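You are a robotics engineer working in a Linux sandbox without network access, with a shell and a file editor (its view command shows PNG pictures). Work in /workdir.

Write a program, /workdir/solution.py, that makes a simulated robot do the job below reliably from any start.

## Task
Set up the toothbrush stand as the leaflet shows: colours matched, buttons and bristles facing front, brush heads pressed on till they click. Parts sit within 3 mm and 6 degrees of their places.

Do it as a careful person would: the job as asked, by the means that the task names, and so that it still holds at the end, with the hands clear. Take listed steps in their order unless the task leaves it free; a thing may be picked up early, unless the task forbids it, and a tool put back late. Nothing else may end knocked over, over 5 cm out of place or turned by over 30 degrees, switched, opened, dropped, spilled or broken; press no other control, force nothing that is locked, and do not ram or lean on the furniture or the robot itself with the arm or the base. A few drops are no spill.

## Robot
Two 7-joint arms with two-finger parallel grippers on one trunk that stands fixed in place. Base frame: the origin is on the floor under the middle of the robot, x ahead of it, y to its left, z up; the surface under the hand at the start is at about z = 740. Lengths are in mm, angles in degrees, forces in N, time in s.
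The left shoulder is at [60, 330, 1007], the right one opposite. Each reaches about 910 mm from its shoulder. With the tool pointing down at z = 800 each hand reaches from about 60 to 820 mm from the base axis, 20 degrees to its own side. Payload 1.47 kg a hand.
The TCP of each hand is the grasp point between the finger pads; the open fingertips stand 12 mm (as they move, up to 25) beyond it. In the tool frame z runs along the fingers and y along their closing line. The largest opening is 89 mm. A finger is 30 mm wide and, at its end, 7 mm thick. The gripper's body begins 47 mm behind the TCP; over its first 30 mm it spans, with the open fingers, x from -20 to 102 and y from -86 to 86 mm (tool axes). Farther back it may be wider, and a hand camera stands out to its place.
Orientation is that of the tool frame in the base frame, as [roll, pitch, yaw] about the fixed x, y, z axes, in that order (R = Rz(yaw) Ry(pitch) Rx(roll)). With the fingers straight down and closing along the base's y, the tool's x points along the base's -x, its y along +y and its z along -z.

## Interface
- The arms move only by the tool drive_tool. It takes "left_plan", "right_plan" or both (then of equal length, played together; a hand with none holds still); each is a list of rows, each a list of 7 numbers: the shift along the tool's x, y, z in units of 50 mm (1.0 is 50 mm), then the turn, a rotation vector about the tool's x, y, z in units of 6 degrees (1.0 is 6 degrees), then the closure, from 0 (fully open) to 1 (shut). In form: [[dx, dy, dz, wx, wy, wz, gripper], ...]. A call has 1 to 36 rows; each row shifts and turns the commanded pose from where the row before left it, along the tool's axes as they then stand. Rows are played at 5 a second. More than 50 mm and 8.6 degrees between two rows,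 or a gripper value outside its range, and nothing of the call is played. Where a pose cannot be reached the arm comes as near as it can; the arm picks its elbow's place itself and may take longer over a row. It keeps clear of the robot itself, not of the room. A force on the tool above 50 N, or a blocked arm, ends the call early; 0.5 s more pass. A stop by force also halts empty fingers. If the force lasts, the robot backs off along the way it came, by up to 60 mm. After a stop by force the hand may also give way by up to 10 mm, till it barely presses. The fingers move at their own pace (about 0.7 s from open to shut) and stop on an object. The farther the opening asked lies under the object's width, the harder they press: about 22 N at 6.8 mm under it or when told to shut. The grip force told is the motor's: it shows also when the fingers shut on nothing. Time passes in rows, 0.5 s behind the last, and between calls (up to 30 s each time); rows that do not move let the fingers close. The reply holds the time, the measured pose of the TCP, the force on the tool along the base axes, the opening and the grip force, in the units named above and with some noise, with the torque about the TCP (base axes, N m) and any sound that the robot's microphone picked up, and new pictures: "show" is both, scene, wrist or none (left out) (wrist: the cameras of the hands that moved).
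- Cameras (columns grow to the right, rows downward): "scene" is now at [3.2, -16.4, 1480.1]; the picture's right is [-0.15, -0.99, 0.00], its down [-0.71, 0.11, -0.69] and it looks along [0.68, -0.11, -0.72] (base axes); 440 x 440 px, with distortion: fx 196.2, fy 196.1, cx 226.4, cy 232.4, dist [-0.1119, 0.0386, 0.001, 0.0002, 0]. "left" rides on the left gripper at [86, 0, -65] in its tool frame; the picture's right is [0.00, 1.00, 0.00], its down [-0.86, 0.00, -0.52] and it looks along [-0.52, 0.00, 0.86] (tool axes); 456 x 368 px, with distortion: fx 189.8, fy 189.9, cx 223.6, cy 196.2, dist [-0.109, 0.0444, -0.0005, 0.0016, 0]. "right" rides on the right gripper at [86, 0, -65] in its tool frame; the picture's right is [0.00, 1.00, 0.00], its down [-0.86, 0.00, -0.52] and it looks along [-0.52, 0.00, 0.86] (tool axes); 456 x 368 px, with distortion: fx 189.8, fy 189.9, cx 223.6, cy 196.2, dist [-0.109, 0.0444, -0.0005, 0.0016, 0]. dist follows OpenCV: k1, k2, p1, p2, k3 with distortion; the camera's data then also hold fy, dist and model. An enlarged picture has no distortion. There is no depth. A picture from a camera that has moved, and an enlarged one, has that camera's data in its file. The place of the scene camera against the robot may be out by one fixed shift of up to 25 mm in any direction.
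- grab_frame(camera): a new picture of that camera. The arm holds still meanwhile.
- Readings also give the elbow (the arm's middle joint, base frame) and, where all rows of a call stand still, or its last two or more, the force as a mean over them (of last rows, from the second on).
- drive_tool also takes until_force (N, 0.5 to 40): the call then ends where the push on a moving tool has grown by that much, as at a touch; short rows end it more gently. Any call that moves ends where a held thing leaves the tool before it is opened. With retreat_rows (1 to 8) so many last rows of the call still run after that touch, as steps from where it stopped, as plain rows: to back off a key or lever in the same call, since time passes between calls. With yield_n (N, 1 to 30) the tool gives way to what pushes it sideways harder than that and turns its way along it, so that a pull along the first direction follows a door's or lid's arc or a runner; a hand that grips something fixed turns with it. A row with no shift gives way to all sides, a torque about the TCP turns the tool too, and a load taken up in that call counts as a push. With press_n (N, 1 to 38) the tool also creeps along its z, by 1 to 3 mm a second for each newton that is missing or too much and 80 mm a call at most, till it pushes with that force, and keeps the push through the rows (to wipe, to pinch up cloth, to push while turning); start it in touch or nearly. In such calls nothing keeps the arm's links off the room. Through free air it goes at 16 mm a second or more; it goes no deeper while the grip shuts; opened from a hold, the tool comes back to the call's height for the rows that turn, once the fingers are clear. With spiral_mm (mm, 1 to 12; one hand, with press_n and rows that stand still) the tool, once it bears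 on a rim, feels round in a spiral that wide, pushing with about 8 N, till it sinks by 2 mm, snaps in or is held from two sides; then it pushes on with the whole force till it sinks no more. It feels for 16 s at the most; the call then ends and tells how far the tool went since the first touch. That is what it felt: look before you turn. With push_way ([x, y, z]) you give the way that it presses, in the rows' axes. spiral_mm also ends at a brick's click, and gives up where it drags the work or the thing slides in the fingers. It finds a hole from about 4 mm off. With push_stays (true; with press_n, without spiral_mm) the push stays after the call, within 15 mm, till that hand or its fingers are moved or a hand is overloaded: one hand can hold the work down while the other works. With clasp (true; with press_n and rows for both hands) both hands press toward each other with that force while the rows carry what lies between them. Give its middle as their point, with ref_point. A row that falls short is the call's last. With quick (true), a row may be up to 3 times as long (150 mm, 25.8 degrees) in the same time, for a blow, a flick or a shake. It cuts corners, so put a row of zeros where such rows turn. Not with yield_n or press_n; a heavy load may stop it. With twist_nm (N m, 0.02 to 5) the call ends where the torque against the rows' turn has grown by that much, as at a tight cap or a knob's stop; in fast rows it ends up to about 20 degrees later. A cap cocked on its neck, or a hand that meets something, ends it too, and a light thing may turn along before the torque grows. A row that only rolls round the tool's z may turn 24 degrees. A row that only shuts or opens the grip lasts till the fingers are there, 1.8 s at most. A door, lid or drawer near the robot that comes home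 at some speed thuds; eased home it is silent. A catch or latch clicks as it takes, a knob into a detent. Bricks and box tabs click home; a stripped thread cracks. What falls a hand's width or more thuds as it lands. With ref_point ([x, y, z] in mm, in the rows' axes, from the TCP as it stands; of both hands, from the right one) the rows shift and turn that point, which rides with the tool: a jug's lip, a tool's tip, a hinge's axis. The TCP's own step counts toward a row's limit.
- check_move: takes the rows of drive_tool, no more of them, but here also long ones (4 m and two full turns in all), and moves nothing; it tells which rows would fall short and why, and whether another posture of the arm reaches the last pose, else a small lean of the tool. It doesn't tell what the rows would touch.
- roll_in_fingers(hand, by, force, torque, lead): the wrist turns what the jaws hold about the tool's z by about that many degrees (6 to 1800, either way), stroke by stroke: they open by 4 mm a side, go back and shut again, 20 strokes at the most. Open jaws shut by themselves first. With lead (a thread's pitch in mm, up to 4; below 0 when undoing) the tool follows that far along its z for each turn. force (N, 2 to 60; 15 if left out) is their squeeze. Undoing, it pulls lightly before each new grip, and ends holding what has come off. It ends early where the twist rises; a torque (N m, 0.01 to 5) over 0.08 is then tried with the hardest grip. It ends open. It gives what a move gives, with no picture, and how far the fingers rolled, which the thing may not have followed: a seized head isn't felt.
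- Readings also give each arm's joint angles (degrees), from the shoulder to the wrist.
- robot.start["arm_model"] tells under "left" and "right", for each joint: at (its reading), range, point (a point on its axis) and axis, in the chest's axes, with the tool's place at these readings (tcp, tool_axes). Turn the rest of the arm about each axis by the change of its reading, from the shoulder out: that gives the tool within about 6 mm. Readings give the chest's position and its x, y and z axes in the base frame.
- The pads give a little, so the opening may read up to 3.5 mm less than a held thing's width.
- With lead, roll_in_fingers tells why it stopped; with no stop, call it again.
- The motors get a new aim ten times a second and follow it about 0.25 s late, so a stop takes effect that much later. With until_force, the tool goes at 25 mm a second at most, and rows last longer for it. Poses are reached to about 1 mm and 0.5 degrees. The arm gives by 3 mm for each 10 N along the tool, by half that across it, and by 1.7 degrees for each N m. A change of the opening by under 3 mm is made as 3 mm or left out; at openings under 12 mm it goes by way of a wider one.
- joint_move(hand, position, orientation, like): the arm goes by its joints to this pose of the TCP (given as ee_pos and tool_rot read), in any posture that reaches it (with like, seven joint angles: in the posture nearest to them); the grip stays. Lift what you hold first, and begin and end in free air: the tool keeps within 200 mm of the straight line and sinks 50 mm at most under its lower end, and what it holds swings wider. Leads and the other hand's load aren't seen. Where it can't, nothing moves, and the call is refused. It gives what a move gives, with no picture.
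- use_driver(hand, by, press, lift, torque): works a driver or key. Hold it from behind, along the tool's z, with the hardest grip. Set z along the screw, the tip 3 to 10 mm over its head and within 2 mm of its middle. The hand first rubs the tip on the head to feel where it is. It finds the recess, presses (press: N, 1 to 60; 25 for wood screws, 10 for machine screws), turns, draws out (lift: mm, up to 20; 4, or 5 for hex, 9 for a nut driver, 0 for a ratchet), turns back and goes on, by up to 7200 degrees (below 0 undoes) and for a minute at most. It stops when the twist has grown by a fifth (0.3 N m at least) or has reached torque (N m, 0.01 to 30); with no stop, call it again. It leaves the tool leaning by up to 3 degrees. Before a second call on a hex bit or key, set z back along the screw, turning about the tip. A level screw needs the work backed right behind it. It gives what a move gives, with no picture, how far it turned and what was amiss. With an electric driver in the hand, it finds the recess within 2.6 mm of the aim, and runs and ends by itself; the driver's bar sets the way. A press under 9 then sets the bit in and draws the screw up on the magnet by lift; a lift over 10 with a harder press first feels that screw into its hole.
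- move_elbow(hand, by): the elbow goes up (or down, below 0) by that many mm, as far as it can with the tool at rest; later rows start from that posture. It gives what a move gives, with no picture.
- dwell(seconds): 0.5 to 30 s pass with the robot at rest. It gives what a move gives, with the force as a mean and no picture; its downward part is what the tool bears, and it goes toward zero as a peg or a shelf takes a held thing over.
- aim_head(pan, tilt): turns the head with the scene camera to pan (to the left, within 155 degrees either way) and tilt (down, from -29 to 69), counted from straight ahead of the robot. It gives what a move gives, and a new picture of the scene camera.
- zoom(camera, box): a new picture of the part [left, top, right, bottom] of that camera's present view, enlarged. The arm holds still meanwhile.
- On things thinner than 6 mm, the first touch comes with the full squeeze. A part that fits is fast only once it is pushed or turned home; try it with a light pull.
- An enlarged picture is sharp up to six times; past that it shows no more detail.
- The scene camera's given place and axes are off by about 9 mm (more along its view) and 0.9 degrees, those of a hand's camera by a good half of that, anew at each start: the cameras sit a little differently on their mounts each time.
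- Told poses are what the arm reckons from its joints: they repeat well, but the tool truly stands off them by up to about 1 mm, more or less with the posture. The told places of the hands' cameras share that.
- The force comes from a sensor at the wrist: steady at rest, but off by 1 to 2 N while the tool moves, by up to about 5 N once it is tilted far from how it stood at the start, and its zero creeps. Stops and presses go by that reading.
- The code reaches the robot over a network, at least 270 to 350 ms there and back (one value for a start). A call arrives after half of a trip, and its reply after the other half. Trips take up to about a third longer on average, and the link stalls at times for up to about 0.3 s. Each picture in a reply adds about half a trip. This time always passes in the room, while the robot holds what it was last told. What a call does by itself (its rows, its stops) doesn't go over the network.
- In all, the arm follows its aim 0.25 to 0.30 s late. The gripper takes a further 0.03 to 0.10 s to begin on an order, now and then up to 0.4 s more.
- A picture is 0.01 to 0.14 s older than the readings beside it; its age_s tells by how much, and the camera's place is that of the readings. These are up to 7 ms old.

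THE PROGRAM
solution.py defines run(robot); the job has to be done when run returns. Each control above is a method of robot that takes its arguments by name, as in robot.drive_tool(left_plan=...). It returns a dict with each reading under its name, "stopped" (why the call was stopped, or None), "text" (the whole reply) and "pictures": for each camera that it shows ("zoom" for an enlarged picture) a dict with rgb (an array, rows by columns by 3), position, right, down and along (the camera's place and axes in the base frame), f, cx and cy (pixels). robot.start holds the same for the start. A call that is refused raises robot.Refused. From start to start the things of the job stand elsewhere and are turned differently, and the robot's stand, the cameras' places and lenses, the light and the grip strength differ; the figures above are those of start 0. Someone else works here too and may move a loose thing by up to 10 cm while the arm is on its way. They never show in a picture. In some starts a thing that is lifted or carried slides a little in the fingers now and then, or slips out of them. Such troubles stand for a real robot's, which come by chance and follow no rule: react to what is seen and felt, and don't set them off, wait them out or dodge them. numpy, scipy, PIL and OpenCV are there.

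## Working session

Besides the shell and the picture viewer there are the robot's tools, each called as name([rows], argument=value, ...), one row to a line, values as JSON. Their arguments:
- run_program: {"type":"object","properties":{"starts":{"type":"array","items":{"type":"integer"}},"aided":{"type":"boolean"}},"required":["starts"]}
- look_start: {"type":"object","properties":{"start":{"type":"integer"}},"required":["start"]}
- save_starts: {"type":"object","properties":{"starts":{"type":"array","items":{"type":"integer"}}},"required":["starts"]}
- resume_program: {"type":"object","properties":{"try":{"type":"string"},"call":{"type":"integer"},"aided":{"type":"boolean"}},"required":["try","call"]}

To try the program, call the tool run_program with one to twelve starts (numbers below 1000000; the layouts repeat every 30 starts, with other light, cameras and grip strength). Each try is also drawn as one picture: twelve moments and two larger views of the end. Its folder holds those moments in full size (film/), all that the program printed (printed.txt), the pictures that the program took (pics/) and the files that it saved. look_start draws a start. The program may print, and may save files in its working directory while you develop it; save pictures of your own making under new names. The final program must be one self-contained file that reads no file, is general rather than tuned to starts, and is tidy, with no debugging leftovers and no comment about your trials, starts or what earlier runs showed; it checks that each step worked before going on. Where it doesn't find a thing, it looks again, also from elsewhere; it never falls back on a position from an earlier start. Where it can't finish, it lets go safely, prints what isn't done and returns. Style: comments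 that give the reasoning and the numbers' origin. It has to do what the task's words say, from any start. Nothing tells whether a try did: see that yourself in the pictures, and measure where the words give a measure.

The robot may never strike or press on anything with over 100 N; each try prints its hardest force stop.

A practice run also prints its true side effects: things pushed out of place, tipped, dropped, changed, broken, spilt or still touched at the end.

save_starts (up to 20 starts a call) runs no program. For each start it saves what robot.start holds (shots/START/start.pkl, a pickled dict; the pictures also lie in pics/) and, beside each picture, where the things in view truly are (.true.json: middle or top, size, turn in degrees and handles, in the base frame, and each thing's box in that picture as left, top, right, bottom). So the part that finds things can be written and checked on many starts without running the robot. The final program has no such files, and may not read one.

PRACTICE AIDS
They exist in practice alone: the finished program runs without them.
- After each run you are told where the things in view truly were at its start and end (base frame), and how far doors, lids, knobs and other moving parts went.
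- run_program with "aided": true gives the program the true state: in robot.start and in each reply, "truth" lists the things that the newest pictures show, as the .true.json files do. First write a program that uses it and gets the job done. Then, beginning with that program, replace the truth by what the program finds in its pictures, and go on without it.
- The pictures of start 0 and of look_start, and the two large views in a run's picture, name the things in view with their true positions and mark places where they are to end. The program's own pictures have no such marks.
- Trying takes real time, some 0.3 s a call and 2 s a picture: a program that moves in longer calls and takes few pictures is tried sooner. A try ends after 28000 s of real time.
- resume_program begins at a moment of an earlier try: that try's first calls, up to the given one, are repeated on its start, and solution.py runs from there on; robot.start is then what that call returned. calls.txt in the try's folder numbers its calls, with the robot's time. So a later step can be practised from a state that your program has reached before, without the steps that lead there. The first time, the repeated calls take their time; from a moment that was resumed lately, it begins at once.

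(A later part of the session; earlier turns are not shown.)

```bash
cd /workdir && cat src/d_vision.py src/e_parts.py
```

```text
# ---------------------------------------------------------------- vision

# Each colour's hue, the half width of its hues, and the saturations between which it comes
# to count, once the stand is rendered white. The table's saturation stays under 0.2. The
# trays' is about 0.4, at a hue that the beaker shares.
COLOURS = {"pink": (332, 28, 0.16, 0.26), "blue": (221, 14, 0.2, 0.32), "green": (126, 27, 0.17, 0.28),
           "teal": (176, 15, 0.2, 0.32), "purple": (284, 26, 0.15, 0.28), "orange": (21, 8, 0.38, 0.68),
           "red": (6, 12, 0.35, 0.5), "tray": (26, 10, 0.16, 0.26)}


def sample(image, pixels):
    pixels = np.asarray(pixels, np.float32)
    flat = pixels.reshape(-1, 1, 2)
    # cv2.remap takes under 32768 rows at a time.
    out = [cv2.remap(image, flat[k:k + 30000], None, cv2.INTER_LINEAR, borderMode=cv2.BORDER_REPLICATE)
           for k in range(0, len(flat), 30000)]
    return np.concatenate(out).reshape(pixels.shape[:-1] + image.shape[2:])


class View:
    """A picture of a hand's camera, with the place it was taken from."""

    def __init__(self, picture, arm):
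        self.arm, self.tool = arm, arm.tool.copy()
        self.fingers = hand_pieces(round(arm.opening))[:5]           # with their links and the palm
        self.f, self.centre = picture["f"], np.array([picture["cx"], picture["cy"]])
        u, _, vt = np.linalg.svd(np.array([picture[k] for k in ("right", "down", "along")]).T)
        self.told = shift(*picture["position"])
        self.told[:3, :3] = u @ vt
        self.told = arm.bias @ self.told
        self.rgb = cv2.GaussianBlur((picture["rgb"] / arm.white / 255).astype(np.float32), (0, 0), 0.8)
        self.size = np.array(self.rgb.shape[1::-1])
        self.tone = np.log(self.rgb + 0.1)       # so that edges count alike in light and shade
        self.hsv = cv2.cvtColor(self.rgb, cv2.COLOR_RGB2HSV)
        self.maps = {}

    @property
    def camera(self):
        return self.told @ self.arm.mount

    def likeness(self, colour):
        """For each pixel, from 0 to 1, how much it looks like the colour."""
        if colour not in self.maps:
            hue, saturation, value = np.moveaxis(self.hsv, 2, 0)
            if colour == "any":
                like = np.full_like(hue, 0.5)
            elif colour in ("pale", "white"):        # white plastic, in light or shade
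                like = ramp(saturation, 0.5, 0.35) * ramp(value, 0.1, 0.2)
            elif colour == "dark":
                like = ramp(value, 0.45, 0.3)
            elif colour == "bright":     # lit white: much more blue light than table or tray
                blue = self.rgb[..., 2]
                like = self.likeness("pale") * ramp(blue / np.median(blue), 1.1, 1.5)
            elif colour == "near red":   # within 14 mm of red, at the distance of a survey
                like = cv2.dilate(self.likeness("red"), np.ones((int(28 * self.f / 330),) * 2))
            else:
                middle, spread, faint, full = COLOURS[colour]
                like = ramp(np.abs(wrap(hue - middle)), spread + 8, spread) * ramp(saturation, faint, full)
                like *= ramp(value, 0.05, 0.1)
            self.maps[colour] = like.astype(np.float32)
        return self.maps[colour]

    def pixels(self, points, pose=None):
        """Where points appear; pose takes them to the camera, by default from the base."""
        seen = carry(inverse(self.camera) if pose is None else pose, points)
        return seen[..., :2] / np.maximum(seen[..., 2:], 1) * self.f + self.centre

    def shows(self, pixels, border=3):
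        return ((pixels > border) & (pixels < self.size - 1 - border)).all(-1)

    def hidden(self, points, others):
        """Whether the fingers or other things lie between the camera and the points."""
        out = np.zeros(len(points), bool)
        for pieces, pose in [(self.fingers, self.tool)] + list(others):
            local = inverse(pose)
            eye = carry(local, self.camera[:3, 3])
            rays = carry(local, points) - eye
            for piece in pieces:
                out |= piece.entry(eye, rays) < 0.995
        return out

    def contrast(self, pixels, step, colours):
        """How well an outline at these pixels parts its colours from what is a step beyond."""
        inner, outer = pixels - step, pixels + step
        strength = norm(sample(self.tone, inner) - sample(self.tone, outer))
        return strength / (strength + 0.15) * self.colour_fit(inner, outer, colours)

    def colour_fit(self, inner, outer, colours):
        out = np.zeros(inner.shape[:-1])
        for colour in set(colours):
            like, own = self.likeness(colour), colours == colour
            if colour == "pale":         # the table is pale too, but darker
                same = ramp((sample(self.tone, inner[own]) - sample(self.tone, outer[own]))[..., 2], 0.1, 0)
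            else:
                same = sample(like, outer[own])
            out[own] = (0.1 + 0.9 * sample(like, inner[own])) * (1 - 0.6 * same)
        return out


class Outline:
    """The points of a shape that make its visible edges in a view, with the edges' outward
    normals in the picture, their colours and the pixels per mm there."""

    def __init__(self, pieces, pose, view, others=(), pitch=1.5):
        local = inverse(view.camera) @ pose
        pieces = [piece for piece in pieces if piece.colour]
        points, normals, colours = [np.zeros((0, 3))], [np.zeros((0, 2))], []
        for piece in pieces:
            if carry(local, piece.points)[:, 2].min() < 10:
                continue
            flat = view.pixels(piece.points, local).astype(np.float32)
            loop = cv2.convexHull(flat, returnPoints=False)[:, 0]
            loop = np.append(loop, loop[0])
            sides = np.diff(flat[loop], axis=0)
            run = np.append(0, np.cumsum(norm(sides)))
            gap = max(3.0, pitch * view.f / carry(local, piece.middle)[2])
            at = np.arange(gap / 2, run[-1], gap)
            side = sides[np.searchsorted(run, at) - 1]
            points.append(np.stack([np.interp(at, run, axis) for axis in piece.points[loop].T], 1))
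            normals.append(side[:, ::-1] * [1, -1] / norm(side)[:, None])
            colours += [piece.colour] * len(at)
        points, normals, colours = np.vstack(points), np.vstack(normals), np.array(colours, object)

        # An edge shows unless, just outside it, the shape is nearer or has the same colour.
        depth = carry(local, points)[:, 2]
        eye = inverse(local)[:3, 3]
        rays = points + 0.4 * normals @ local[:2, :3] - eye
        entries = np.array([piece.entry(eye, rays) for piece in pieces])
        beyond = np.array([piece.colour for piece in pieces], object)[entries.argmin(0)]
        first = entries.min(0)
        keep = np.isinf(first) | ((first > 1 - 1.0 / depth) & (beyond != colours))
        self.whole = keep.sum()
        keep &= view.shows(view.pixels(points, local))
        keep &= ~view.hidden(carry(pose, points + 0.8 * normals @ local[:2, :3]), others)
        self.points, self.normals, self.colours = points[keep], normals[keep], colours[keep]
        self.scale = view.f / depth[keep]
        self.local, self.view = local, view

    def edges(self, reach):
        """The four likeliest edges within reach of each point: offsets in mm and scores."""
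        view, count = self.view, len(self.points)
        span = np.ceil(min(reach * self.scale.max(), 60) + 3)
        steps = np.arange(-span, span + 0.1, 0.5)
        pixels = view.pixels(self.points, self.local)[:, None]
        normals = self.normals[:, None]
        line = pixels + steps[:, None] * normals
        tangent = normals[..., ::-1] * [1, -1]
        # Edges lie where the light itself, not its logarithm, changes fastest.
        profile = sum(sample(view.rgb, line + k * tangent) for k in (-1.5, 0, 1.5)) / 3
        slope = norm(gaussian_filter1d(profile, 1.6, axis=1, order=1, mode="nearest"))
        before, here, after = slope[:, :-2], slope[:, 1:-1], slope[:, 2:]
        peaks = (here > before) & (here >= after) & view.shows(line[:, 1:-1], 1)
        score = peaks * view.contrast(line[:, 1:-1], 2.5 * normals, self.colours)
        score *= here / (here + 0.004)
        offset = steps[1:-1] + 0.25 * (before - after) / np.minimum(before - 2 * here + after, -1e-9)
        best = np.arange(count)[:, None], np.argsort(-score, axis=1)[:, :4]
        return np.where(peaks, offset, 0)[best] / self.scale[:, None], score[best]


def adjust(pieces, views, place, spreads, reach, others=(), pitch=1.5, worth=15):
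    """Finds the parameters for which the shape's outline lies on the pictures' edges.
    place(parameters, view) is the shape's pose as that view's camera has it; the spreads
    say how far each parameter may be from zero. Edges first attract from `reach` mm away,
    then from ever nearer. Neighbouring points err alike, so a view counts as only `worth`
    of them. Also returns the share of the outline that has found an edge."""
    spreads = np.array(spreads, float)
    values = np.zeros(len(spreads))
    found = 0.0
    for pull in np.geomspace(reach, 0.35, max(2, int(np.log2(reach / 0.35) + 1.5))):
        slopes, offsets, scores, blurs, whole = [], [], [], [], 0
        for view in views:
            outline = Outline(pieces, place(values, view), view, others, pitch)
            whole += outline.whole
            if len(outline.points) < 4:
                continue
            to_camera = inverse(view.camera)
            start = view.pixels(outline.points, outline.local)
            moved = [view.pixels(outline.points, to_camera @ place(values + 0.01 * unit, view)) - start
                     for unit in np.eye(len(values))]
            slopes.append((np.array(moved) * outline.normals).sum(-1).T / 0.01 / outline.scale[:, None])
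            offset, score = outline.edges(2.5 * pull)
            offsets.append(offset)
            scores.append(score)
            blurs.append(0.6 / outline.scale)
        if not slopes:
            return values, 0.0
        slope, offset, score, blur = map(np.concatenate, (slopes, offsets, scores, blurs))
        change = np.zeros(len(values))
        width = np.hypot(pull, blur)
        for _ in range(6):
            share = score * np.exp(-0.5 * ((offset - (slope @ change)[:, None]) / width[:, None]) ** 2)
            total = share.sum(1)
            target = (share * offset).sum(1) / (total + 1e-9)
            weight = total / (total + 0.1) / width ** 2 * min(1, worth * len(slopes) / len(slope))
            change = np.linalg.solve((slope.T * weight) @ slope + np.diag(spreads ** -2.0),
                                     (slope.T * weight) @ target - values / spreads ** 2)
        values = values + change
        near = np.abs(offset - (slope @ change)[:, None]) < 1.5 * width[:, None]
        found = ramp((score * near).max(1), 0.06, 0.2).sum() / max(len(score), 0.25 * whole, 15)
    return values, found


def fit(pieces, pose, views, spreads, reach, others=(), about=None):
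    """The pose near a guess that fits the views, and how well. The spreads are along and
    about the axes of the frame `about`, by default level ones through the shape's origin."""
    about = shift(*pose[:3, 3]) if about is None else about
    rest = inverse(about) @ pose
    values, found = adjust(pieces, views, lambda six, _: about @ nudge(six) @ rest, spreads, reach, others)
    return about @ nudge(values) @ rest, found


def match(pieces, pose, offsets, views, slack, others=()):
    """How well the outline fits the views, to within `slack` mm, at each offset from a pose."""
    total, count, whole = np.zeros(len(offsets)), 0, 0
    for view in views:
        outline = Outline(pieces, pose, view, others, pitch=2 * slack)
        whole += outline.whole
        if len(outline.points):
            pixels = view.pixels(carry(pose, outline.points)[:, None] + offsets)
            step = (outline.normals * np.maximum(slack * outline.scale, 1.5)[:, None])[:, None]
            total += (view.contrast(pixels, step, outline.colours) * view.shows(pixels)).sum(0)
            count += len(pixels)
    return total / max(count, 0.4 * whole, 1)


def level_grid(xs, ys, pitch):
    xs, ys = (np.arange(low, high + pitch / 2, pitch) for low, high in (xs, ys))
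    return np.stack(np.meshgrid(xs, ys, [0.0]), -1).reshape(-1, 3)


def showing(colour, points, views, others):
    """Whether points have a colour in at least half of the views that see them."""
    votes = np.array([view.shows(pixels) & (sample(view.likeness(colour), pixels) > 0.3)
                      for view in views for pixels in [view.pixels(points)]])
    some = np.flatnonzero(votes.any(0))
    seen = np.array([view.shows(view.pixels(points[some])) & ~view.hidden(points[some], others) for view in views])
    return some[(votes[:, some] & seen).sum(0) >= np.maximum(seen.sum(0) / 2, 1)]


def search(pieces, keys, rests, places, views, others=(), slack=2.0):
    """Candidate poses of a shape, best first. Each resting pose is tried at each of the
    level places where its key points, (colour, point) pairs, show their colours."""
    results, by_height = [], {}
    for rest in rests:
        x, y, z = carry(rest, keys[0][1])
        if round(z) not in by_height:
            by_height[round(z)] = places[showing(keys[0][0], places + z * UP, views, others)]
        left = by_height[round(z)] - [x, y, 0]
        for colour, point in keys[1:]:
            if len(left):
                left = left[showing(colour, left + carry(rest, point), views, others)]
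        # The outline hardly changes within a cell, so it is worked out once for each.
        cells, index = np.unique(np.round(left / 50), axis=0, return_inverse=True)
        for k in range(len(cells)):
            group = left[index.ravel() == k]
            middle = group.mean(0)
            scores = match(pieces, shift(*middle) @ rest, group - middle, views, slack, others)
            results.append((scores.max(), shift(*group[scores.argmax()]) @ rest))
    return [pose for _, pose in sorted(results, key=lambda result: -result[0])]

# ---------------------------------------------------------------- parts

class Part:
    """A part's shape, how it is gripped, where it belongs and where it was last seen."""

    keys = ()            # (colour, point) pairs that show in any picture of the part
    seen = 0.6           # the share of its outline that must fit for it to count as seen
    period = 360         # the turn after which it looks the same; 0 for a round part
    alike = 360          # the turn after which it is in its place again
    askew = 4.5          # the largest error of heading that is let pass
    lookalikes = ()      # turns after which its outline is nearly the same
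    rests = ()           # when it lies: (roll about its axis, rise of that axis) pairs
    contact = (0, 0, 0)  # where the fingers take it
    waist = 0.0          # how far up its axis they take it when it has fallen
    bite = 10.0          # how far the fingertips reach past that point
    width = 0.0          # what the opening reads when it is held
    leeway = 14.0        # how much wider the fingers open to go round it
    grips = {}           # the tool's headings relative to it, each with a cost
    way = -UP            # the direction in which it goes home, in the stand's frame
    travel = HOLE_DEPTH  # how far it goes from the first possible touch
    push = 4.0           # the force at which that move ends
    excess = 2.5         # how far past its place it is sent, so that it surely bears
    slack = 7.0          # stopped within this of its place, it is past the rim
    play = 0.4           # how far it can shift sideways in its place
    # The offsets to aim at, one after the other, as long as it is stopped at the rim.
    tries = [(0, 0, 0)] + [(x * k, y * k, 0) for k in (0.8, 1.5) for x, y in ((1, 0), (-1, 0), (0, 1), (0, -1))]
    socketed = False     # on its tray, a socket may hide its foot
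    shown = 0            # the heading from which a camera sees it best in its place
    side = 1             # the side of the stand on which to look for it first

    def __init__(self, name, pieces, home, base=None, host=None):
        self.name, self.pieces = name, pieces
        self.home = home         # in the stand's frame
        self.base = base         # the part that must be in place before it
        self.host = host         # the part that it goes over
        self.head = None         # the brush head on it
        self.hood = None         # the hood on it
        self.pose = None
        self.sure = False        # it was at that pose when last looked at
        self.faced = False       # its heading is settled
        self.done = False
        self.upset = False       # it has fallen, so it may be either way up
        self.points = np.vstack([piece.points for piece in pieces])
        self.cloud = np.vstack([piece.skin(4.0) for piece in pieces])
        self.height = self.points[:, 2].max()
        self.middle = (self.points.min(0) + self.points.max(0)) / 2

    def bases(self):
        """The parts that must be in place before it, from the lowest up."""
        return self.base.bases() + [self.base] if self.base else []

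    def headings(self, step):
        return np.arange(0, self.period or 1, step)

    def standing(self, step=20):
        """Upright poses over the origin, on a surface at height zero."""
        return [turn(z=yaw) for yaw in self.headings(step)]

    def fallen(self):
        """The other poses in which it can come to rest. Longer parts need finer turns."""
        step = 360 / np.ceil(np.pi * self.height / 8)
        poses = [turn(z=yaw) @ turn(y=90 - rise) @ turn(z=roll)
                 for roll, rise in self.rests for yaw in np.arange(0, 360, step)]
        return [self.grounded(pose) for pose in poses]

    def propped(self):
        """Poses in which a socket, a rim or another part holds one end up."""
        step = np.degrees(30 / max(self.height, 50))                 # its ends move by 15 mm
        poses = [turn(z=yaw) @ turn(y=lean) for lean in np.arange(step, 115, step) if abs(lean - 90) > 3
                 for yaw in np.linspace(0, 360, int(360 / step * np.sin(np.radians(lean))), endpoint=False)]
        return [self.grounded(pose) for pose in poses]

    def grounded(self, pose):
        """The pose moved so that the middle is over the origin and the lowest point at zero."""
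        x, y, _ = carry(pose, self.middle)
        return shift(-x, -y, -carry(pose, self.points)[:, 2].min()) @ pose

    def face(self, views, others):
        """Settles the heading, where fitting alone could stop at a wrong one. Returns False
        if the views do not tell."""
        poses = [fit(self.pieces, self.pose @ turn(z=yaw), views, (2, 2, 1, 0.1, 0.1, 15), 2, others)[0]
                 for yaw in self.lookalikes]
        self.pose = max(poses, key=lambda pose: match(self.pieces, pose, np.zeros((1, 3)), views, 0.5, others)[0],
                        default=self.pose)
        return True

    def end_up(self, views, others):
        """Settles what the outline leaves open about which end is the top."""
        return True

    def flip(self):
        self.pose = self.pose @ shift(z=self.height) @ turn(x=180)

    def patch(self, view, points, normal, others):
        """The pixels of those surface points that face the camera and are not hidden."""
        points, normal = carry(self.pose, points), self.pose[:3, :3] @ normal
        sight = view.camera[:3, 3] - points
        pixels = view.pixels(points)
        return pixels[(sight @ normal > 0.3 * norm(sight)) & view.shows(pixels) & ~view.hidden(points, others)]


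ANY_GRIP = {yaw: 0.0 for yaw in range(0, 360, 15)}


class Pan(Part):
    keys = (("teal", (-12, 0, 12)), ("teal", (30, 60, 5)), ("teal", (30, -60, 5)))
    seen = 0.48                                          # its walls mirror the tray
    contact, bite, width = (-17.5, 0, 8), 5.5, 18.1      # the tab; the fingers clear the wall
    grips = {0: 0.0, 180: 1.0}
    way, travel, push, excess, slack = np.array([1.0, 0.0, 0.0]), 63.0, 4.0, 0.7, 2.0
    # The slot is 1.2 mm higher and 2.6 mm wider than the pan.
    tries = [(0, y, z) for y in (0, 0.8, -0.8) for z in (0.4, -0.3, 1.1, -1.0)]
    side = -1

    def standing(self, step=4):
        return super().standing(step)


class Tube(Part):
    keys = (("near red", (0, 0, 15)), ("pale", (0, 0, 110)))
    period, rests, socketed, side = 180, ((0, -7),), True, -1
    contact, waist, width, leeway = (0, 0, 96), 45, 13.4, 22.0
    grips = {90: 0.0, 270: 0.0}                          # flat faces, which fixes its heading

    def face(self, views, others):
        """The label is on the front only; its print makes that face uneven in tone."""
        ys, zs = (grid.ravel() for grid in np.meshgrid(np.arange(-9, 9.1), np.arange(50, 95.1)))
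        votes = []
        for side in (-1, 1):
            points = np.c_[side * np.interp(zs, (55, 90), (11, 6)), ys, zs]
            for view in views:
                pixels = self.patch(view, points, np.array([side, 0, 0.12]), others)
                if len(pixels) > 0.7 * len(points):
                    tone = view.tone[..., 1]
                    print_share = np.mean(sample(cv2.GaussianBlur(tone, (0, 0), 4) - tone, pixels) > 0.06)
                    votes.append(-side * np.clip(print_share - 0.06, -0.06, 0.1))
        if sum(votes) < -0.03 or (sum(votes) < 0 and not self.faced):
            self.pose = self.pose @ turn(z=180)
        return abs(sum(votes)) > 0.03


class Timer(Part):
    keys = (("purple", (0, 0, 76)), ("purple", (0, 0, 16)))
    period, rests, socketed, side = 0, ((0, 0),), True, -1
    contact, waist, bite, width = (0, 0, 76), 70, 9.0, 23.8
    grips = ANY_GRIP

    def end_up(self, views, others):
        """The reddish sand is in the lower bulb."""
        redness = 0.0
        for view in views:
            for z, sign in ((26, 1), (60, -1)):
                tone = sample(view.tone, view.pixels(carry(self.pose, oval(z, 2, 2)))).mean(0)
                redness += sign * (tone[0] - tone[1])
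        if redness < 0:
            self.flip()
        return True


class Beaker(Part):
    keys = (("orange", (0, 0, 20)), ("orange", (0, 0, 60)))
    period, rests, side = 0, ((0, -3),), -1
    contact, waist, width, leeway = (0, 0, 55), 45, 52.0, 18.0
    grips = ANY_GRIP
    travel, slack, play = 9.0, 4.5, 1.0

    def fallen(self):
        return super().fallen() + [self.grounded(turn(x=180))]


class Handle(Part):
    rests, socketed, askew = ((0, 0),), True, 3.5
    contact, width = (0, 0, 101), 26.0                   # the palm then clears the shaft
    waist = 60                                           # the pads then stay below the button
    # Within 35 degrees of front or back the pads miss the button. From the front, the
    # camera can check the heading in the hand.
    grips = {side + yaw: side / 120 + abs(yaw) / 60 for side in (0, 180) for yaw in range(-30, 31, 10)}

    def __init__(self, colour):
        home = shift(0, HANDLE_HOLES[colour], -HOLE_DEPTH)
        super().__init__(colour + " handle", handle_shape(colour), home)
        self.keys = ((colour, (0, 0, 115)), (colour, (0, 0, 25)))

    def standing(self, step=90):
        return super().standing(step)

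    def face(self, views, others):
        """Turns the pose to where the white panel is, or else to the side not yet seen."""
        angles = np.arange(0, 360, 5)
        total, count = np.zeros(len(angles)), np.zeros(len(angles))
        for k, angle in enumerate(angles):
            normal = turn(z=angle)[:3, :3] @ [-1, 0, 0]
            for view in views:
                pixels = self.patch(view, 13.5 * normal + np.outer(np.arange(50, 78, 3), UP), normal, others)
                if len(pixels):
                    total[k] += (1 - sample(view.likeness(self.pieces[0].colour), pixels)).sum()
                    count[k] += len(pixels)
        white = gaussian_filter1d((total + 0.3) / (count + 1), 3, mode="wrap")
        angle = wrap(angles[white.argmax()])
        if not self.faced or (white.max() > 0.55 and abs(angle) > 10):
            self.pose = self.pose @ turn(z=angle)
        return white.max() > 0.55


class Ring(Part):
    period = 0
    contact, bite, width, leeway = (0, 0, 2.5), 2.5, 17.3, 16.0
    grips = {yaw: 1.5 * (yaw % 90 > 0) for yaw in ANY_GRIP}          # square to the tray it stays level
    travel, push, slack = 24.0, 3.0, 2.5

    def __init__(self, colour, handle):
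        super().__init__(colour + " name ring", ring_shape(colour), handle.home @ shift(z=130), handle, handle)
        self.keys = ((colour, (6.8, 0, 5)), (colour, (-6.8, 0, 5)))

    def fallen(self):
        return [self.grounded(turn(z=yaw) @ turn(y=lean)) for yaw in range(0, 360, 30) for lean in (35, 90)]


class Head(Part):
    keys = (("bright", (0, 0, 69)), ("pale", (0, 0, 15)))
    lookalikes = range(0, 360, 45)
    rests = ((0, -3), (90, -1), (180, 3), (270, -1))
    waist = 20
    contact, bite, width = (-2, 0, 60), 12.0, 10.8       # across the plate, which fixes its heading
    grips, shown = {180: 0.0, 0: 2.0}, 180               # from the back it shows against the table
    travel, push, slack = 19.0, 3.0, 2.5

    def __init__(self, colour, ring):
        super().__init__(colour + " handle's brush head", head_shape(), ring.home @ shift(z=5), ring, ring.host)
        self.host.head = self

    def standing(self, step=60):
        return super().standing(step)


class Hood(Part):
    period, alike, lookalikes, rests = 180, 180, (0, 90), ((0, 0), (90, 0))
    contact, waist, bite, width = (0, 0, 19), 14, 5.5, 16.3          # the fingertips stay above the tray's pegs
    grips = {180: 0.0, 0: 0.5, 90: 1.0, 270: 1.0}
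    travel, push, play, askew = 21.5, 3.0, 0.8, 5.5

    def __init__(self, colour, head):
        super().__init__(colour + " hood", hood_shape(colour), head.home @ shift(-4.4, 0, 50.4), head, head)
        self.keys = ((colour, (0, 0, 12)),)
        head.hood = self


def all_parts():
    """In the leaflet's order. Of each three, the one farthest from the left arm comes first."""
    parts = [Pan("drip pan", pan_shape(), shift(-30, 0, 746.3 - STAND_TOP)),
             Tube("paste tube", tube_shape(), shift(*TUBE_HOLE, -HOLE_DEPTH)),
             Timer("sand timer", timer_shape(), shift(*TIMER_HOLE, -HOLE_DEPTH)),
             Beaker("beaker", beaker_shape(), shift(*BOSS))]
    colours = ("green", "pink", "blue")
    parts += [Handle(colour) for colour in colours]
    for kind in (Ring, Head, Hood):
        parts += [kind(colour, base) for colour, base in zip(colours, parts[-3:])]
    return parts
```

```bash
cd /workdir && cat src/f_scene.py src/g_find.py
```

```text
# ---------------------------------------------------------------- the scene: moving in it

RIMS = 757.0             # the trays' rims, sockets and pedestals reach no higher
CRUISE = 945.0           # from this height the fingers clear a handle, wherever it has been put


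class Scene:
    """What is known to stand where, and moves that keep clear of it."""

    def __init__(self, robot):
        self.robot = robot
        self.arms = [Arm(robot, "right"), Arm(robot, "left")]
        self.parts = all_parts()
        self.top = stand_top()
        self.stand = None
        self.stand_sure = True        # nothing suggests that it has moved
        self.fixed = np.vstack([STAND_BODY.skin(8.0), self.top[-1].skin(5.0), LEAFLET.skin(15.0)])

    def placed(self, but=()):
        return [part for part in self.parts if part.sure and part not in but]

    def others(self, *but):
        """What can hide a part from a camera."""
        things = [(part.pieces, part.pose) for part in self.placed(but)]
        return things + [([STAND_BODY, LEAFLET], self.stand)]

    def cloud(self, *but):
        return np.vstack([carry(self.stand, self.fixed)]
                         + [carry(part.pose, part.cloud) for part in self.placed(but)])

    @staticmethod
    def room(pieces, pose, cloud):
        """The gap between pieces and a cloud of points, up to 30 mm; below 0 they overlap."""
        local = carry(inverse(pose), cloud)
        gap = 30.0
        for piece in pieces:
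            near = local[norm(local - piece.middle) < piece.radius + gap]
            if len(near):
                gap = min(gap, (near @ piece.faces[:, :3].T + piece.faces[:, 3]).max(1).min())
        return gap

    @staticmethod
    def lowest(pieces, pose):
        return min(carry(pose, piece.points)[:, 2].min() for piece in pieces)

    def route(self, arm, goal):
        """Up, across and down to the goal. An empty hand crosses high. A load crosses as low
        as is clear, since a part that slips should fall little; a detour past the stand's
        front may allow a lower way."""
        start = arm.aim
        cloud = self.cloud(arm.load)
        hand = hand_pieces(round(arm.opening))
        load = arm.load.pieces if arm.load else []

        def clear(pose):
            solids = [(hand, pose)] + ([(load, pose @ arm.held)] if load else [])
            return arm.stretch(pose) > FOLDED and all(self.lowest(*solid) > RIMS + 3 and self.room(*solid, cloud) > 9
                                                   for solid in solids)

        def crossing(z, ahead):
            ends = [placed_at(pose, (*pose[:2, 3], max(z, pose[2, 3]))) for pose in (start, goal)]
            if not ahead:
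                return ends
            return [ends[0], *(placed_at(pose, (self.stand[0, 3] - ahead, pose[1, 3], z)) for pose in ends), ends[1]]

        hop = norm(start[:2, 3] - goal[:2, 3]) < 25
        for z in np.arange(min(start[2, 3], goal[2, 3]) if load or hop else CRUISE, 1200, 12.0):
            for ahead in (0, 80) if load else (0,):
                corners = crossing(z, ahead)
                if all(clear(pose) for a, b in zip(corners, corners[1:]) for pose in [a] + arm.path(a, b, 15.0)):
                    return corners + [goal]
        raise Setback("no clear way")

    def busy_arm(self):
        return max(self.arms, key=lambda arm: norm(arm.tool[:3, 3] - arm.park[:3, 3]))

    def make_way(self, arm):
        for other in self.arms:
            if other is not arm and norm(other.tool[:3, 3] - other.park[:3, 3]) > 20:
                self.follow(other, self.route(other, other.park))

    def travel(self, arm, goal):
        self.make_way(arm)
        route = self.route(arm, goal)
        # Once the upper arm has rolled this far, the shoulder soon meets a limit.
        if (abs(arm.joints[2]) > 75 and not arm.load) or not arm.can_follow(*route):
            self.straighten(arm)
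            route = self.route(arm, goal)
            if not arm.can_follow(*route):
                raise Setback("out of reach")
        self.follow(arm, route)

    def straighten(self, arm):
        self.follow(arm, self.route(arm, arm.park))
        arm.straighten()

    def follow(self, arm, route, **options):
        stopped = arm.move(*route, **options)
        if stopped:
            raise Setback(stopped)

    def view_of(self, arm, point, distance, yaw, slant=0):
        """A tool pose whose camera looks at a point from a distance, with about that heading
        and tilt. The point lies 18 degrees off the tool's axis, well clear of the fingers."""
        cloud = self.cloud()
        options = []
        for swing, tilt, extra in itertools.product(range(-180, 180, 15), range(-45, 46, 15), (0, 60, 120)):
            pose = shift(*point) @ facing(yaw + swing, tilt) @ turn(y=-18) @ shift(z=-distance - extra)
            pose = pose @ turn(y=18) @ shift(*-np.array(CAMERA_PLACE))
            options.append((arm.strain(pose) + abs(swing) / 30 + abs(tilt - slant) / 30 + extra / 60, pose))
        for cost, pose in sorted(options, key=lambda option: option[0]):
            hand = hand_pieces(round(arm.opening))
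            if cost < np.inf and self.lowest(hand, pose) > RIMS + 25 and all(
                    self.room(hand, shift(z=up) @ pose, cloud) > 15 for up in (0, 40, 80, 120)):
                return pose
        raise Setback("no place to look from")

    def observe(self, arm, points, distance, yaw, slant=0, margin=10.0):
        points = np.array(points, float)
        self.travel(arm, self.view_of(arm, (points.min(0) + points.max(0)) / 2, distance, yaw, slant))
        return arm.look(points, margin)

    def find_stand(self, arm):
        """Looks over the table from on high until the stand's top is made out. Returns its pose."""
        keys = [("bright", spot) for spot in PLAIN_SPOTS]
        rests = [shift(z=STAND_TOP) @ turn(z=yaw) for yaw in range(-45, 46, 3)]
        middle = [(400, -230, STAND_TOP), (400, 260, STAND_TOP), (720, 0, STAND_TOP)]
        for x, y, field in ((420, 60, middle), (420, -60, None), (380, 250, None)):
            self.follow(arm, [shift(x, y * arm.sign, 1100) @ facing(10 * arm.sign)])
            views = [arm.look(field)]
            for pose in search(self.top, keys, rests, level_grid((300, 780), (-450, 300), 3), views, slack=3)[:1]:
                pose, found = fit(self.top, pose, views, (10, 10, 10, 1, 1, 4), 5)
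                if found > 0.55:
                    return shift(*pose[:2, 3], STAND_TOP) @ turn(z=yaw_of(pose))
        raise Setback("the stand is not in sight")

    def look_at_stand(self, arm):
        """The stand is light enough to slide. Follows it, with all that is on it."""
        for lost in (False, True):
            if lost:
                self.follow(arm, [placed_at(arm.aim, (*arm.aim[:2, 3], 1100))])
                self.move_stand(self.find_stand(arm))
            view = self.observe(arm, carry(self.stand, STAND_BODY.points), 240, 10 * arm.sign, slant=30)
            others = [(part.pieces, part.pose) for part in self.placed() if not isinstance(part, Pan)]
            stand, found = fit(self.top, self.stand, [view], (12, 12, 0.01, 0.01, 0.01, 3), 12, others)
            if found > 0.5:
                self.move_stand(stand)
                return view
        raise Setback("the stand is not clear in the picture")

    def move_stand(self, stand):
        for part in self.parts:
            if part.done:
                part.pose = stand @ inverse(self.stand) @ part.pose
        self.stand, self.stand_sure = stand, True

    def calibrate(self, arm, first):
        """Fits the camera's mount and the stand's place together. Opposite headings tell a
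        shifted camera from a shifted stand, two distances tell a tilted camera from a
        shifted one, and a sideways move tells a rolled camera from a turned stand."""
        corners = carry(self.stand, self.top[0].points)
        middle = corners.mean(0)
        views = []
        for distance, yaw, aside in ((290, 180, 0), (190, 180, 0), (280, 15, 150), (280, 15, -40), (170, 15, 0)):
            point = middle + [0, aside * arm.sign, 0]
            self.travel(arm, self.view_of(arm, point, distance, yaw * arm.sign))
            views.append(arm.look(corners, 8))
            white = np.median(sample(views[-1].rgb, views[-1].pixels(carry(self.stand, PLAIN_SPOTS))), axis=0)
            arm.white = arm.white * (white / white.mean()) ** (1 / len(views))       # a running mean
        stand = self.stand

        def place(values, view):
            return view.camera @ inverse(nudge(values[6:])) @ inverse(view.camera) @ stand @ nudge(values[:6])

        spreads = (10, 10, 0.01, 0.01, 0.01, 3) + (6, 6, 6, 0.6, 0.6, 0.6)
        values, found = adjust(self.top, views, place, spreads, 12, pitch=3, worth=200)
        if found < 0.7:
            raise Setback("the stand is not clear in the pictures")
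        arm.mount = arm.mount @ nudge(values[6:])
        if first:
            self.stand = stand @ nudge(values[:6])
        else:
            arm.bias = stand @ inverse(nudge(values[:6])) @ inverse(stand)
            arm.tool, arm.aim = arm.bias @ arm.tool, arm.bias @ arm.aim
        arm.centre()
        arm.closure = 0.0


# ---------------------------------------------------------------- the scene: finding the parts

SOCKETS = [box(None, (-2000, 2000), (-2000, 2000), (700, RIMS))], np.eye(4)
UPRIGHT = 20.0           # a part that leans less than this is gripped as if it stood


def apart(a, b, point=(0, 0, 0)):
    """How far a point moves between two poses, and by how much they differ in turn."""
    return norm(carry(a, point) - carry(b, point)), norm(rotation_of(inverse(a) @ b))


class Finder(Scene):
    def screens(self, part, pose):
        """What can hide the part in that pose."""
        standing = part.socketed and lean_of(pose) < UPRIGHT and TABLE + 1.5 < pose[2, 3] < RIMS - 5
        return self.others(part) + [SOCKETS] * int(standing)

    def measure(self, part, pose, views, reach=4.0, rise=2.0):
        """Fits a part near a pose, with the freedom that its support leaves it."""
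        spin = 10.0 if part.period else 0.01
        pieces, about = part.pieces, pose
        if lean_of(pose) > UPRIGHT:
            spreads, about = (4, 4, rise, 6, 6, spin), placed_at(pose, carry(pose, part.middle))
        elif apart(pose, self.seat(part))[0] > 7:                    # on a level surface
            spreads = (4, 4, rise, *[0.05 if lean_of(pose) < 1 else 6] * 2, spin)
        elif isinstance(part, Pan):                                  # in its slot only the tab shows
            pieces, spreads = pieces[1:], (4, 0.5, 0.3, 0.05, 0.05, 0.3)
        else:                                                        # a seat keeps it upright
            pose = about = shift(*self.seat(part)[:2, 3], pose[2, 3]) @ turn(z=yaw_of(pose))
            spreads = (part.play, part.play, 3, 0.2, 0.2, spin)
        return fit(pieces, pose, views, spreads, reach, self.screens(part, pose), about)

    def confirm(self, part, views, **options):
        pose, found = self.measure(part, part.pose, views, **options)
        # In its seat a part is expected, and it borders on things of its own colour.
        part.sure = found > (0.42 if apart(pose, self.seat(part))[0] < 3 else part.seen)
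        if part.sure:
            part.pose = pose
        return part.sure

    def seek(self, part, views, centre, rests, slack):
        """Searches the views for the part in the given resting poses, within 200 mm of a point."""
        places = level_grid(centre[0] + np.array([-200, 200]), centre[1] + np.array([-200, 200]), slack)
        local = carry(inverse(self.stand), places)
        on_stand = (np.abs(local[:, 0] - 34) < 64) & (np.abs(local[:, 1]) < 115)
        levels = [((TABLE + TRAY) / 2, places[~on_stand]), (STAND_TOP, places[on_stand])]
        if isinstance(part, Ring):
            levels.append((PEDESTAL, places[~on_stand]))
        starts = [self.seat(part)]
        for z, spots in levels:
            if len(spots) and rests:
                raised = [shift(z=z) @ rest for rest in rests]
                ranked = search(part.pieces, part.keys, raised, spots, views, self.screens(part, raised[0]), slack)
                starts += [pose for pose in ranked[:40] if self.is_free(part, pose)][:int(2 * slack)]
        best = part.seen
        for start in starts:
            if slack > 2:
                start = self.measure(part, start, views, reach=3 * slack, rise=slack)[0]
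            pose, found = self.measure(part, start, views)
            if found > best and self.is_free(part, pose):
                best, part.pose, part.sure, part.faced = found, pose, True, False
        return part.sure

    def is_free(self, part, pose):
        """Whether no other part is known to take up that room."""
        middle = carry(pose, part.cloud).mean(0, keepdims=True)
        return all(self.room(other.pieces, other.pose, middle) > 0
                   for other in self.placed((part, part.host, part.base)))

    def seat(self, part, stand=None):
        """The part's place: on its host where that stands now, or else on the stand."""
        stand = self.stand if stand is None else stand
        if part.host is None or not part.host.done:
            return stand @ part.home
        return part.host.pose @ inverse(part.host.home) @ part.home

    def survey(self, x, y, again=0):
        """Looks at the table around a point of the stand's frame from three sides, other
        ones each time it is asked again, and brings the loose parts' places up to date."""
        centre = carry(self.stand, (x, y, 0))
        arm = self.arms[int(centre[1] > 0)]
        corners = [centre + (i * 140, j * 140, z - STAND_TOP) for i in (-1, 1) for j in (-1, 1) for z in (TABLE, 790)]
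        views = [self.observe(arm, corners, 330, (yaw + 45 * again) * arm.sign, margin=0)
                 for yaw in (20, 110, 200)]
        self.take_stock(views, centre)

    def take_stock(self, views, centre):
        loose = [part for part in self.parts if not part.done]
        for part in loose:
            if part.sure and np.abs(part.pose[:2, 3] - centre[:2]).max() < 150 and not self.confirm(part, views):
                part.upset = True
        # Tall parts first: once known, they explain what they hide of the others.
        missing = sorted((part for part in loose if not part.sure), key=lambda part: -part.height)
        for poses, slack in (("standing", 2.0), ("fallen", 2.0), ("propped", 4.0)):
            for part in missing:
                if part.sure or not (part.upset or poses == "standing"):
                    continue
                if self.seek(part, views, centre, getattr(part, poses)(), slack):
                    self.settle(part, views)

    def settle(self, part, views):
        """Reads from the views what the outline leaves open."""
        others = self.screens(part, part.pose)
        if part.upset and part.end_up(views, others):
            part.upset = False
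        if lean_of(part.pose) < UPRIGHT:
            part.faced |= part.face(views, others)

    def ground(self, part, view):
        """One view leaves the distance vague, so the part is put on the level it stands on
        and fitted there. The colour around its foot tells the tray from the table."""
        bottom = self.lowest(part.pieces, part.pose)
        foot = carry(part.pose, part.cloud)
        foot = foot[foot[:, 2] < bottom + 4]
        outward = foot - foot.mean(0)
        around = foot + 6 * outward / (norm(outward)[:, None] + 1e-6)
        pixels = view.pixels(around)
        pixels = pixels[view.shows(pixels) & ~view.hidden(around, self.others())]
        on_table = len(pixels) and sample(view.likeness("tray"), pixels).mean() < 0.3
        levels = [TABLE] if on_table else [TRAY] + [PEDESTAL] * isinstance(part, Ring)
        level = min(levels + [STAND_TOP], key=lambda z: abs(z - bottom))
        if abs(level - bottom) < 6:
            part.pose = self.measure(part, shift(z=level - bottom) @ part.pose, [view], reach=3.0, rise=0.1)[0]

    def close_look(self, part):
        """Looks at one part obliquely, from two sides, to settle what a survey left open."""
        points = carry(part.pose, part.points)
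        arm = self.arms[int(points[0, 1] > 0)]
        axis = part.pose[:3, 2 if UPRIGHT < lean_of(part.pose) < 135 else 0]
        heading = np.degrees(np.arctan2(axis[1], axis[0]))
        views = [self.observe(arm, points, 150 + part.height / 2, heading + yaw, slant=15) for yaw in (0, 180)]
        if self.confirm(part, views):
            self.settle(part, views)
        if not self.confirm(part, views):
            raise Setback("it is no longer where it was")

    def check(self, part):
        """Looks at a part on the stand again, from a second side if the first does not show
        it. A head is seen to turn by the button of its handle."""
        before = part.pose
        points = carry(before, part.pieces[1].points if isinstance(part, Pan) else part.points)
        arm = self.busy_arm()
        for yaw in (0, 40 * arm.sign):
            view = self.observe(arm, points, 150 + part.height / 2, yaw_of(self.stand) + part.shown + yaw, slant=15)
            if self.confirm(part, [view]):
                break
        if part.sure and isinstance(part, Handle):
            self.settle(part, [view])
            self.confirm(part, [view])
            if part.head.done:
                part.head.pose = part.head.pose @ turn(z=yaw_of(part.pose) - yaw_of(before))

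    def all_in_place(self, arm, centre):
        """Whether the loose parts around a point still stand where they were last seen."""
        near = [part for part in self.placed() if not part.done and norm(part.pose[:2, 3] - centre[:2]) < 170]
        view = arm.look(np.vstack([carry(part.pose, part.points) for part in near]), 8)
        for part in near:
            outline = Outline(part.pieces, part.pose, view, self.screens(part, part.pose))
            if len(outline.points) > 0.6 * outline.whole and self.measure(part, part.pose, [view], 3.0)[1] < 0.4:
                return False
        return True

    def survey_near(self, point, again=0):
        self.survey(*np.clip(carry(inverse(self.stand), point)[:2], (-90, -480), (20, 480)), again)

    def find(self, part):
        """Surveys first where the part was last, then ever farther from there."""
        areas = [(-10, 290), (-10, -290), (-70, 0), (-100, 480), (-100, -480), (170, 420), (170, -420)]
        last = carry(self.stand, (-10, 290 * part.side, 0)) if part.pose is None else part.pose[:3, 3]
        areas.sort(key=lambda area: norm(carry(self.stand, (*area, 0))[:2] - last[:2]))
        for again in range(2):
            for area in [None] + areas:
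                try:
                    self.survey(*area, again) if area else self.survey_near(last, again)
                except Setback:
                    continue
                if part.sure:
                    return
                part.upset = True
        raise Lost("it is nowhere to be seen")
```

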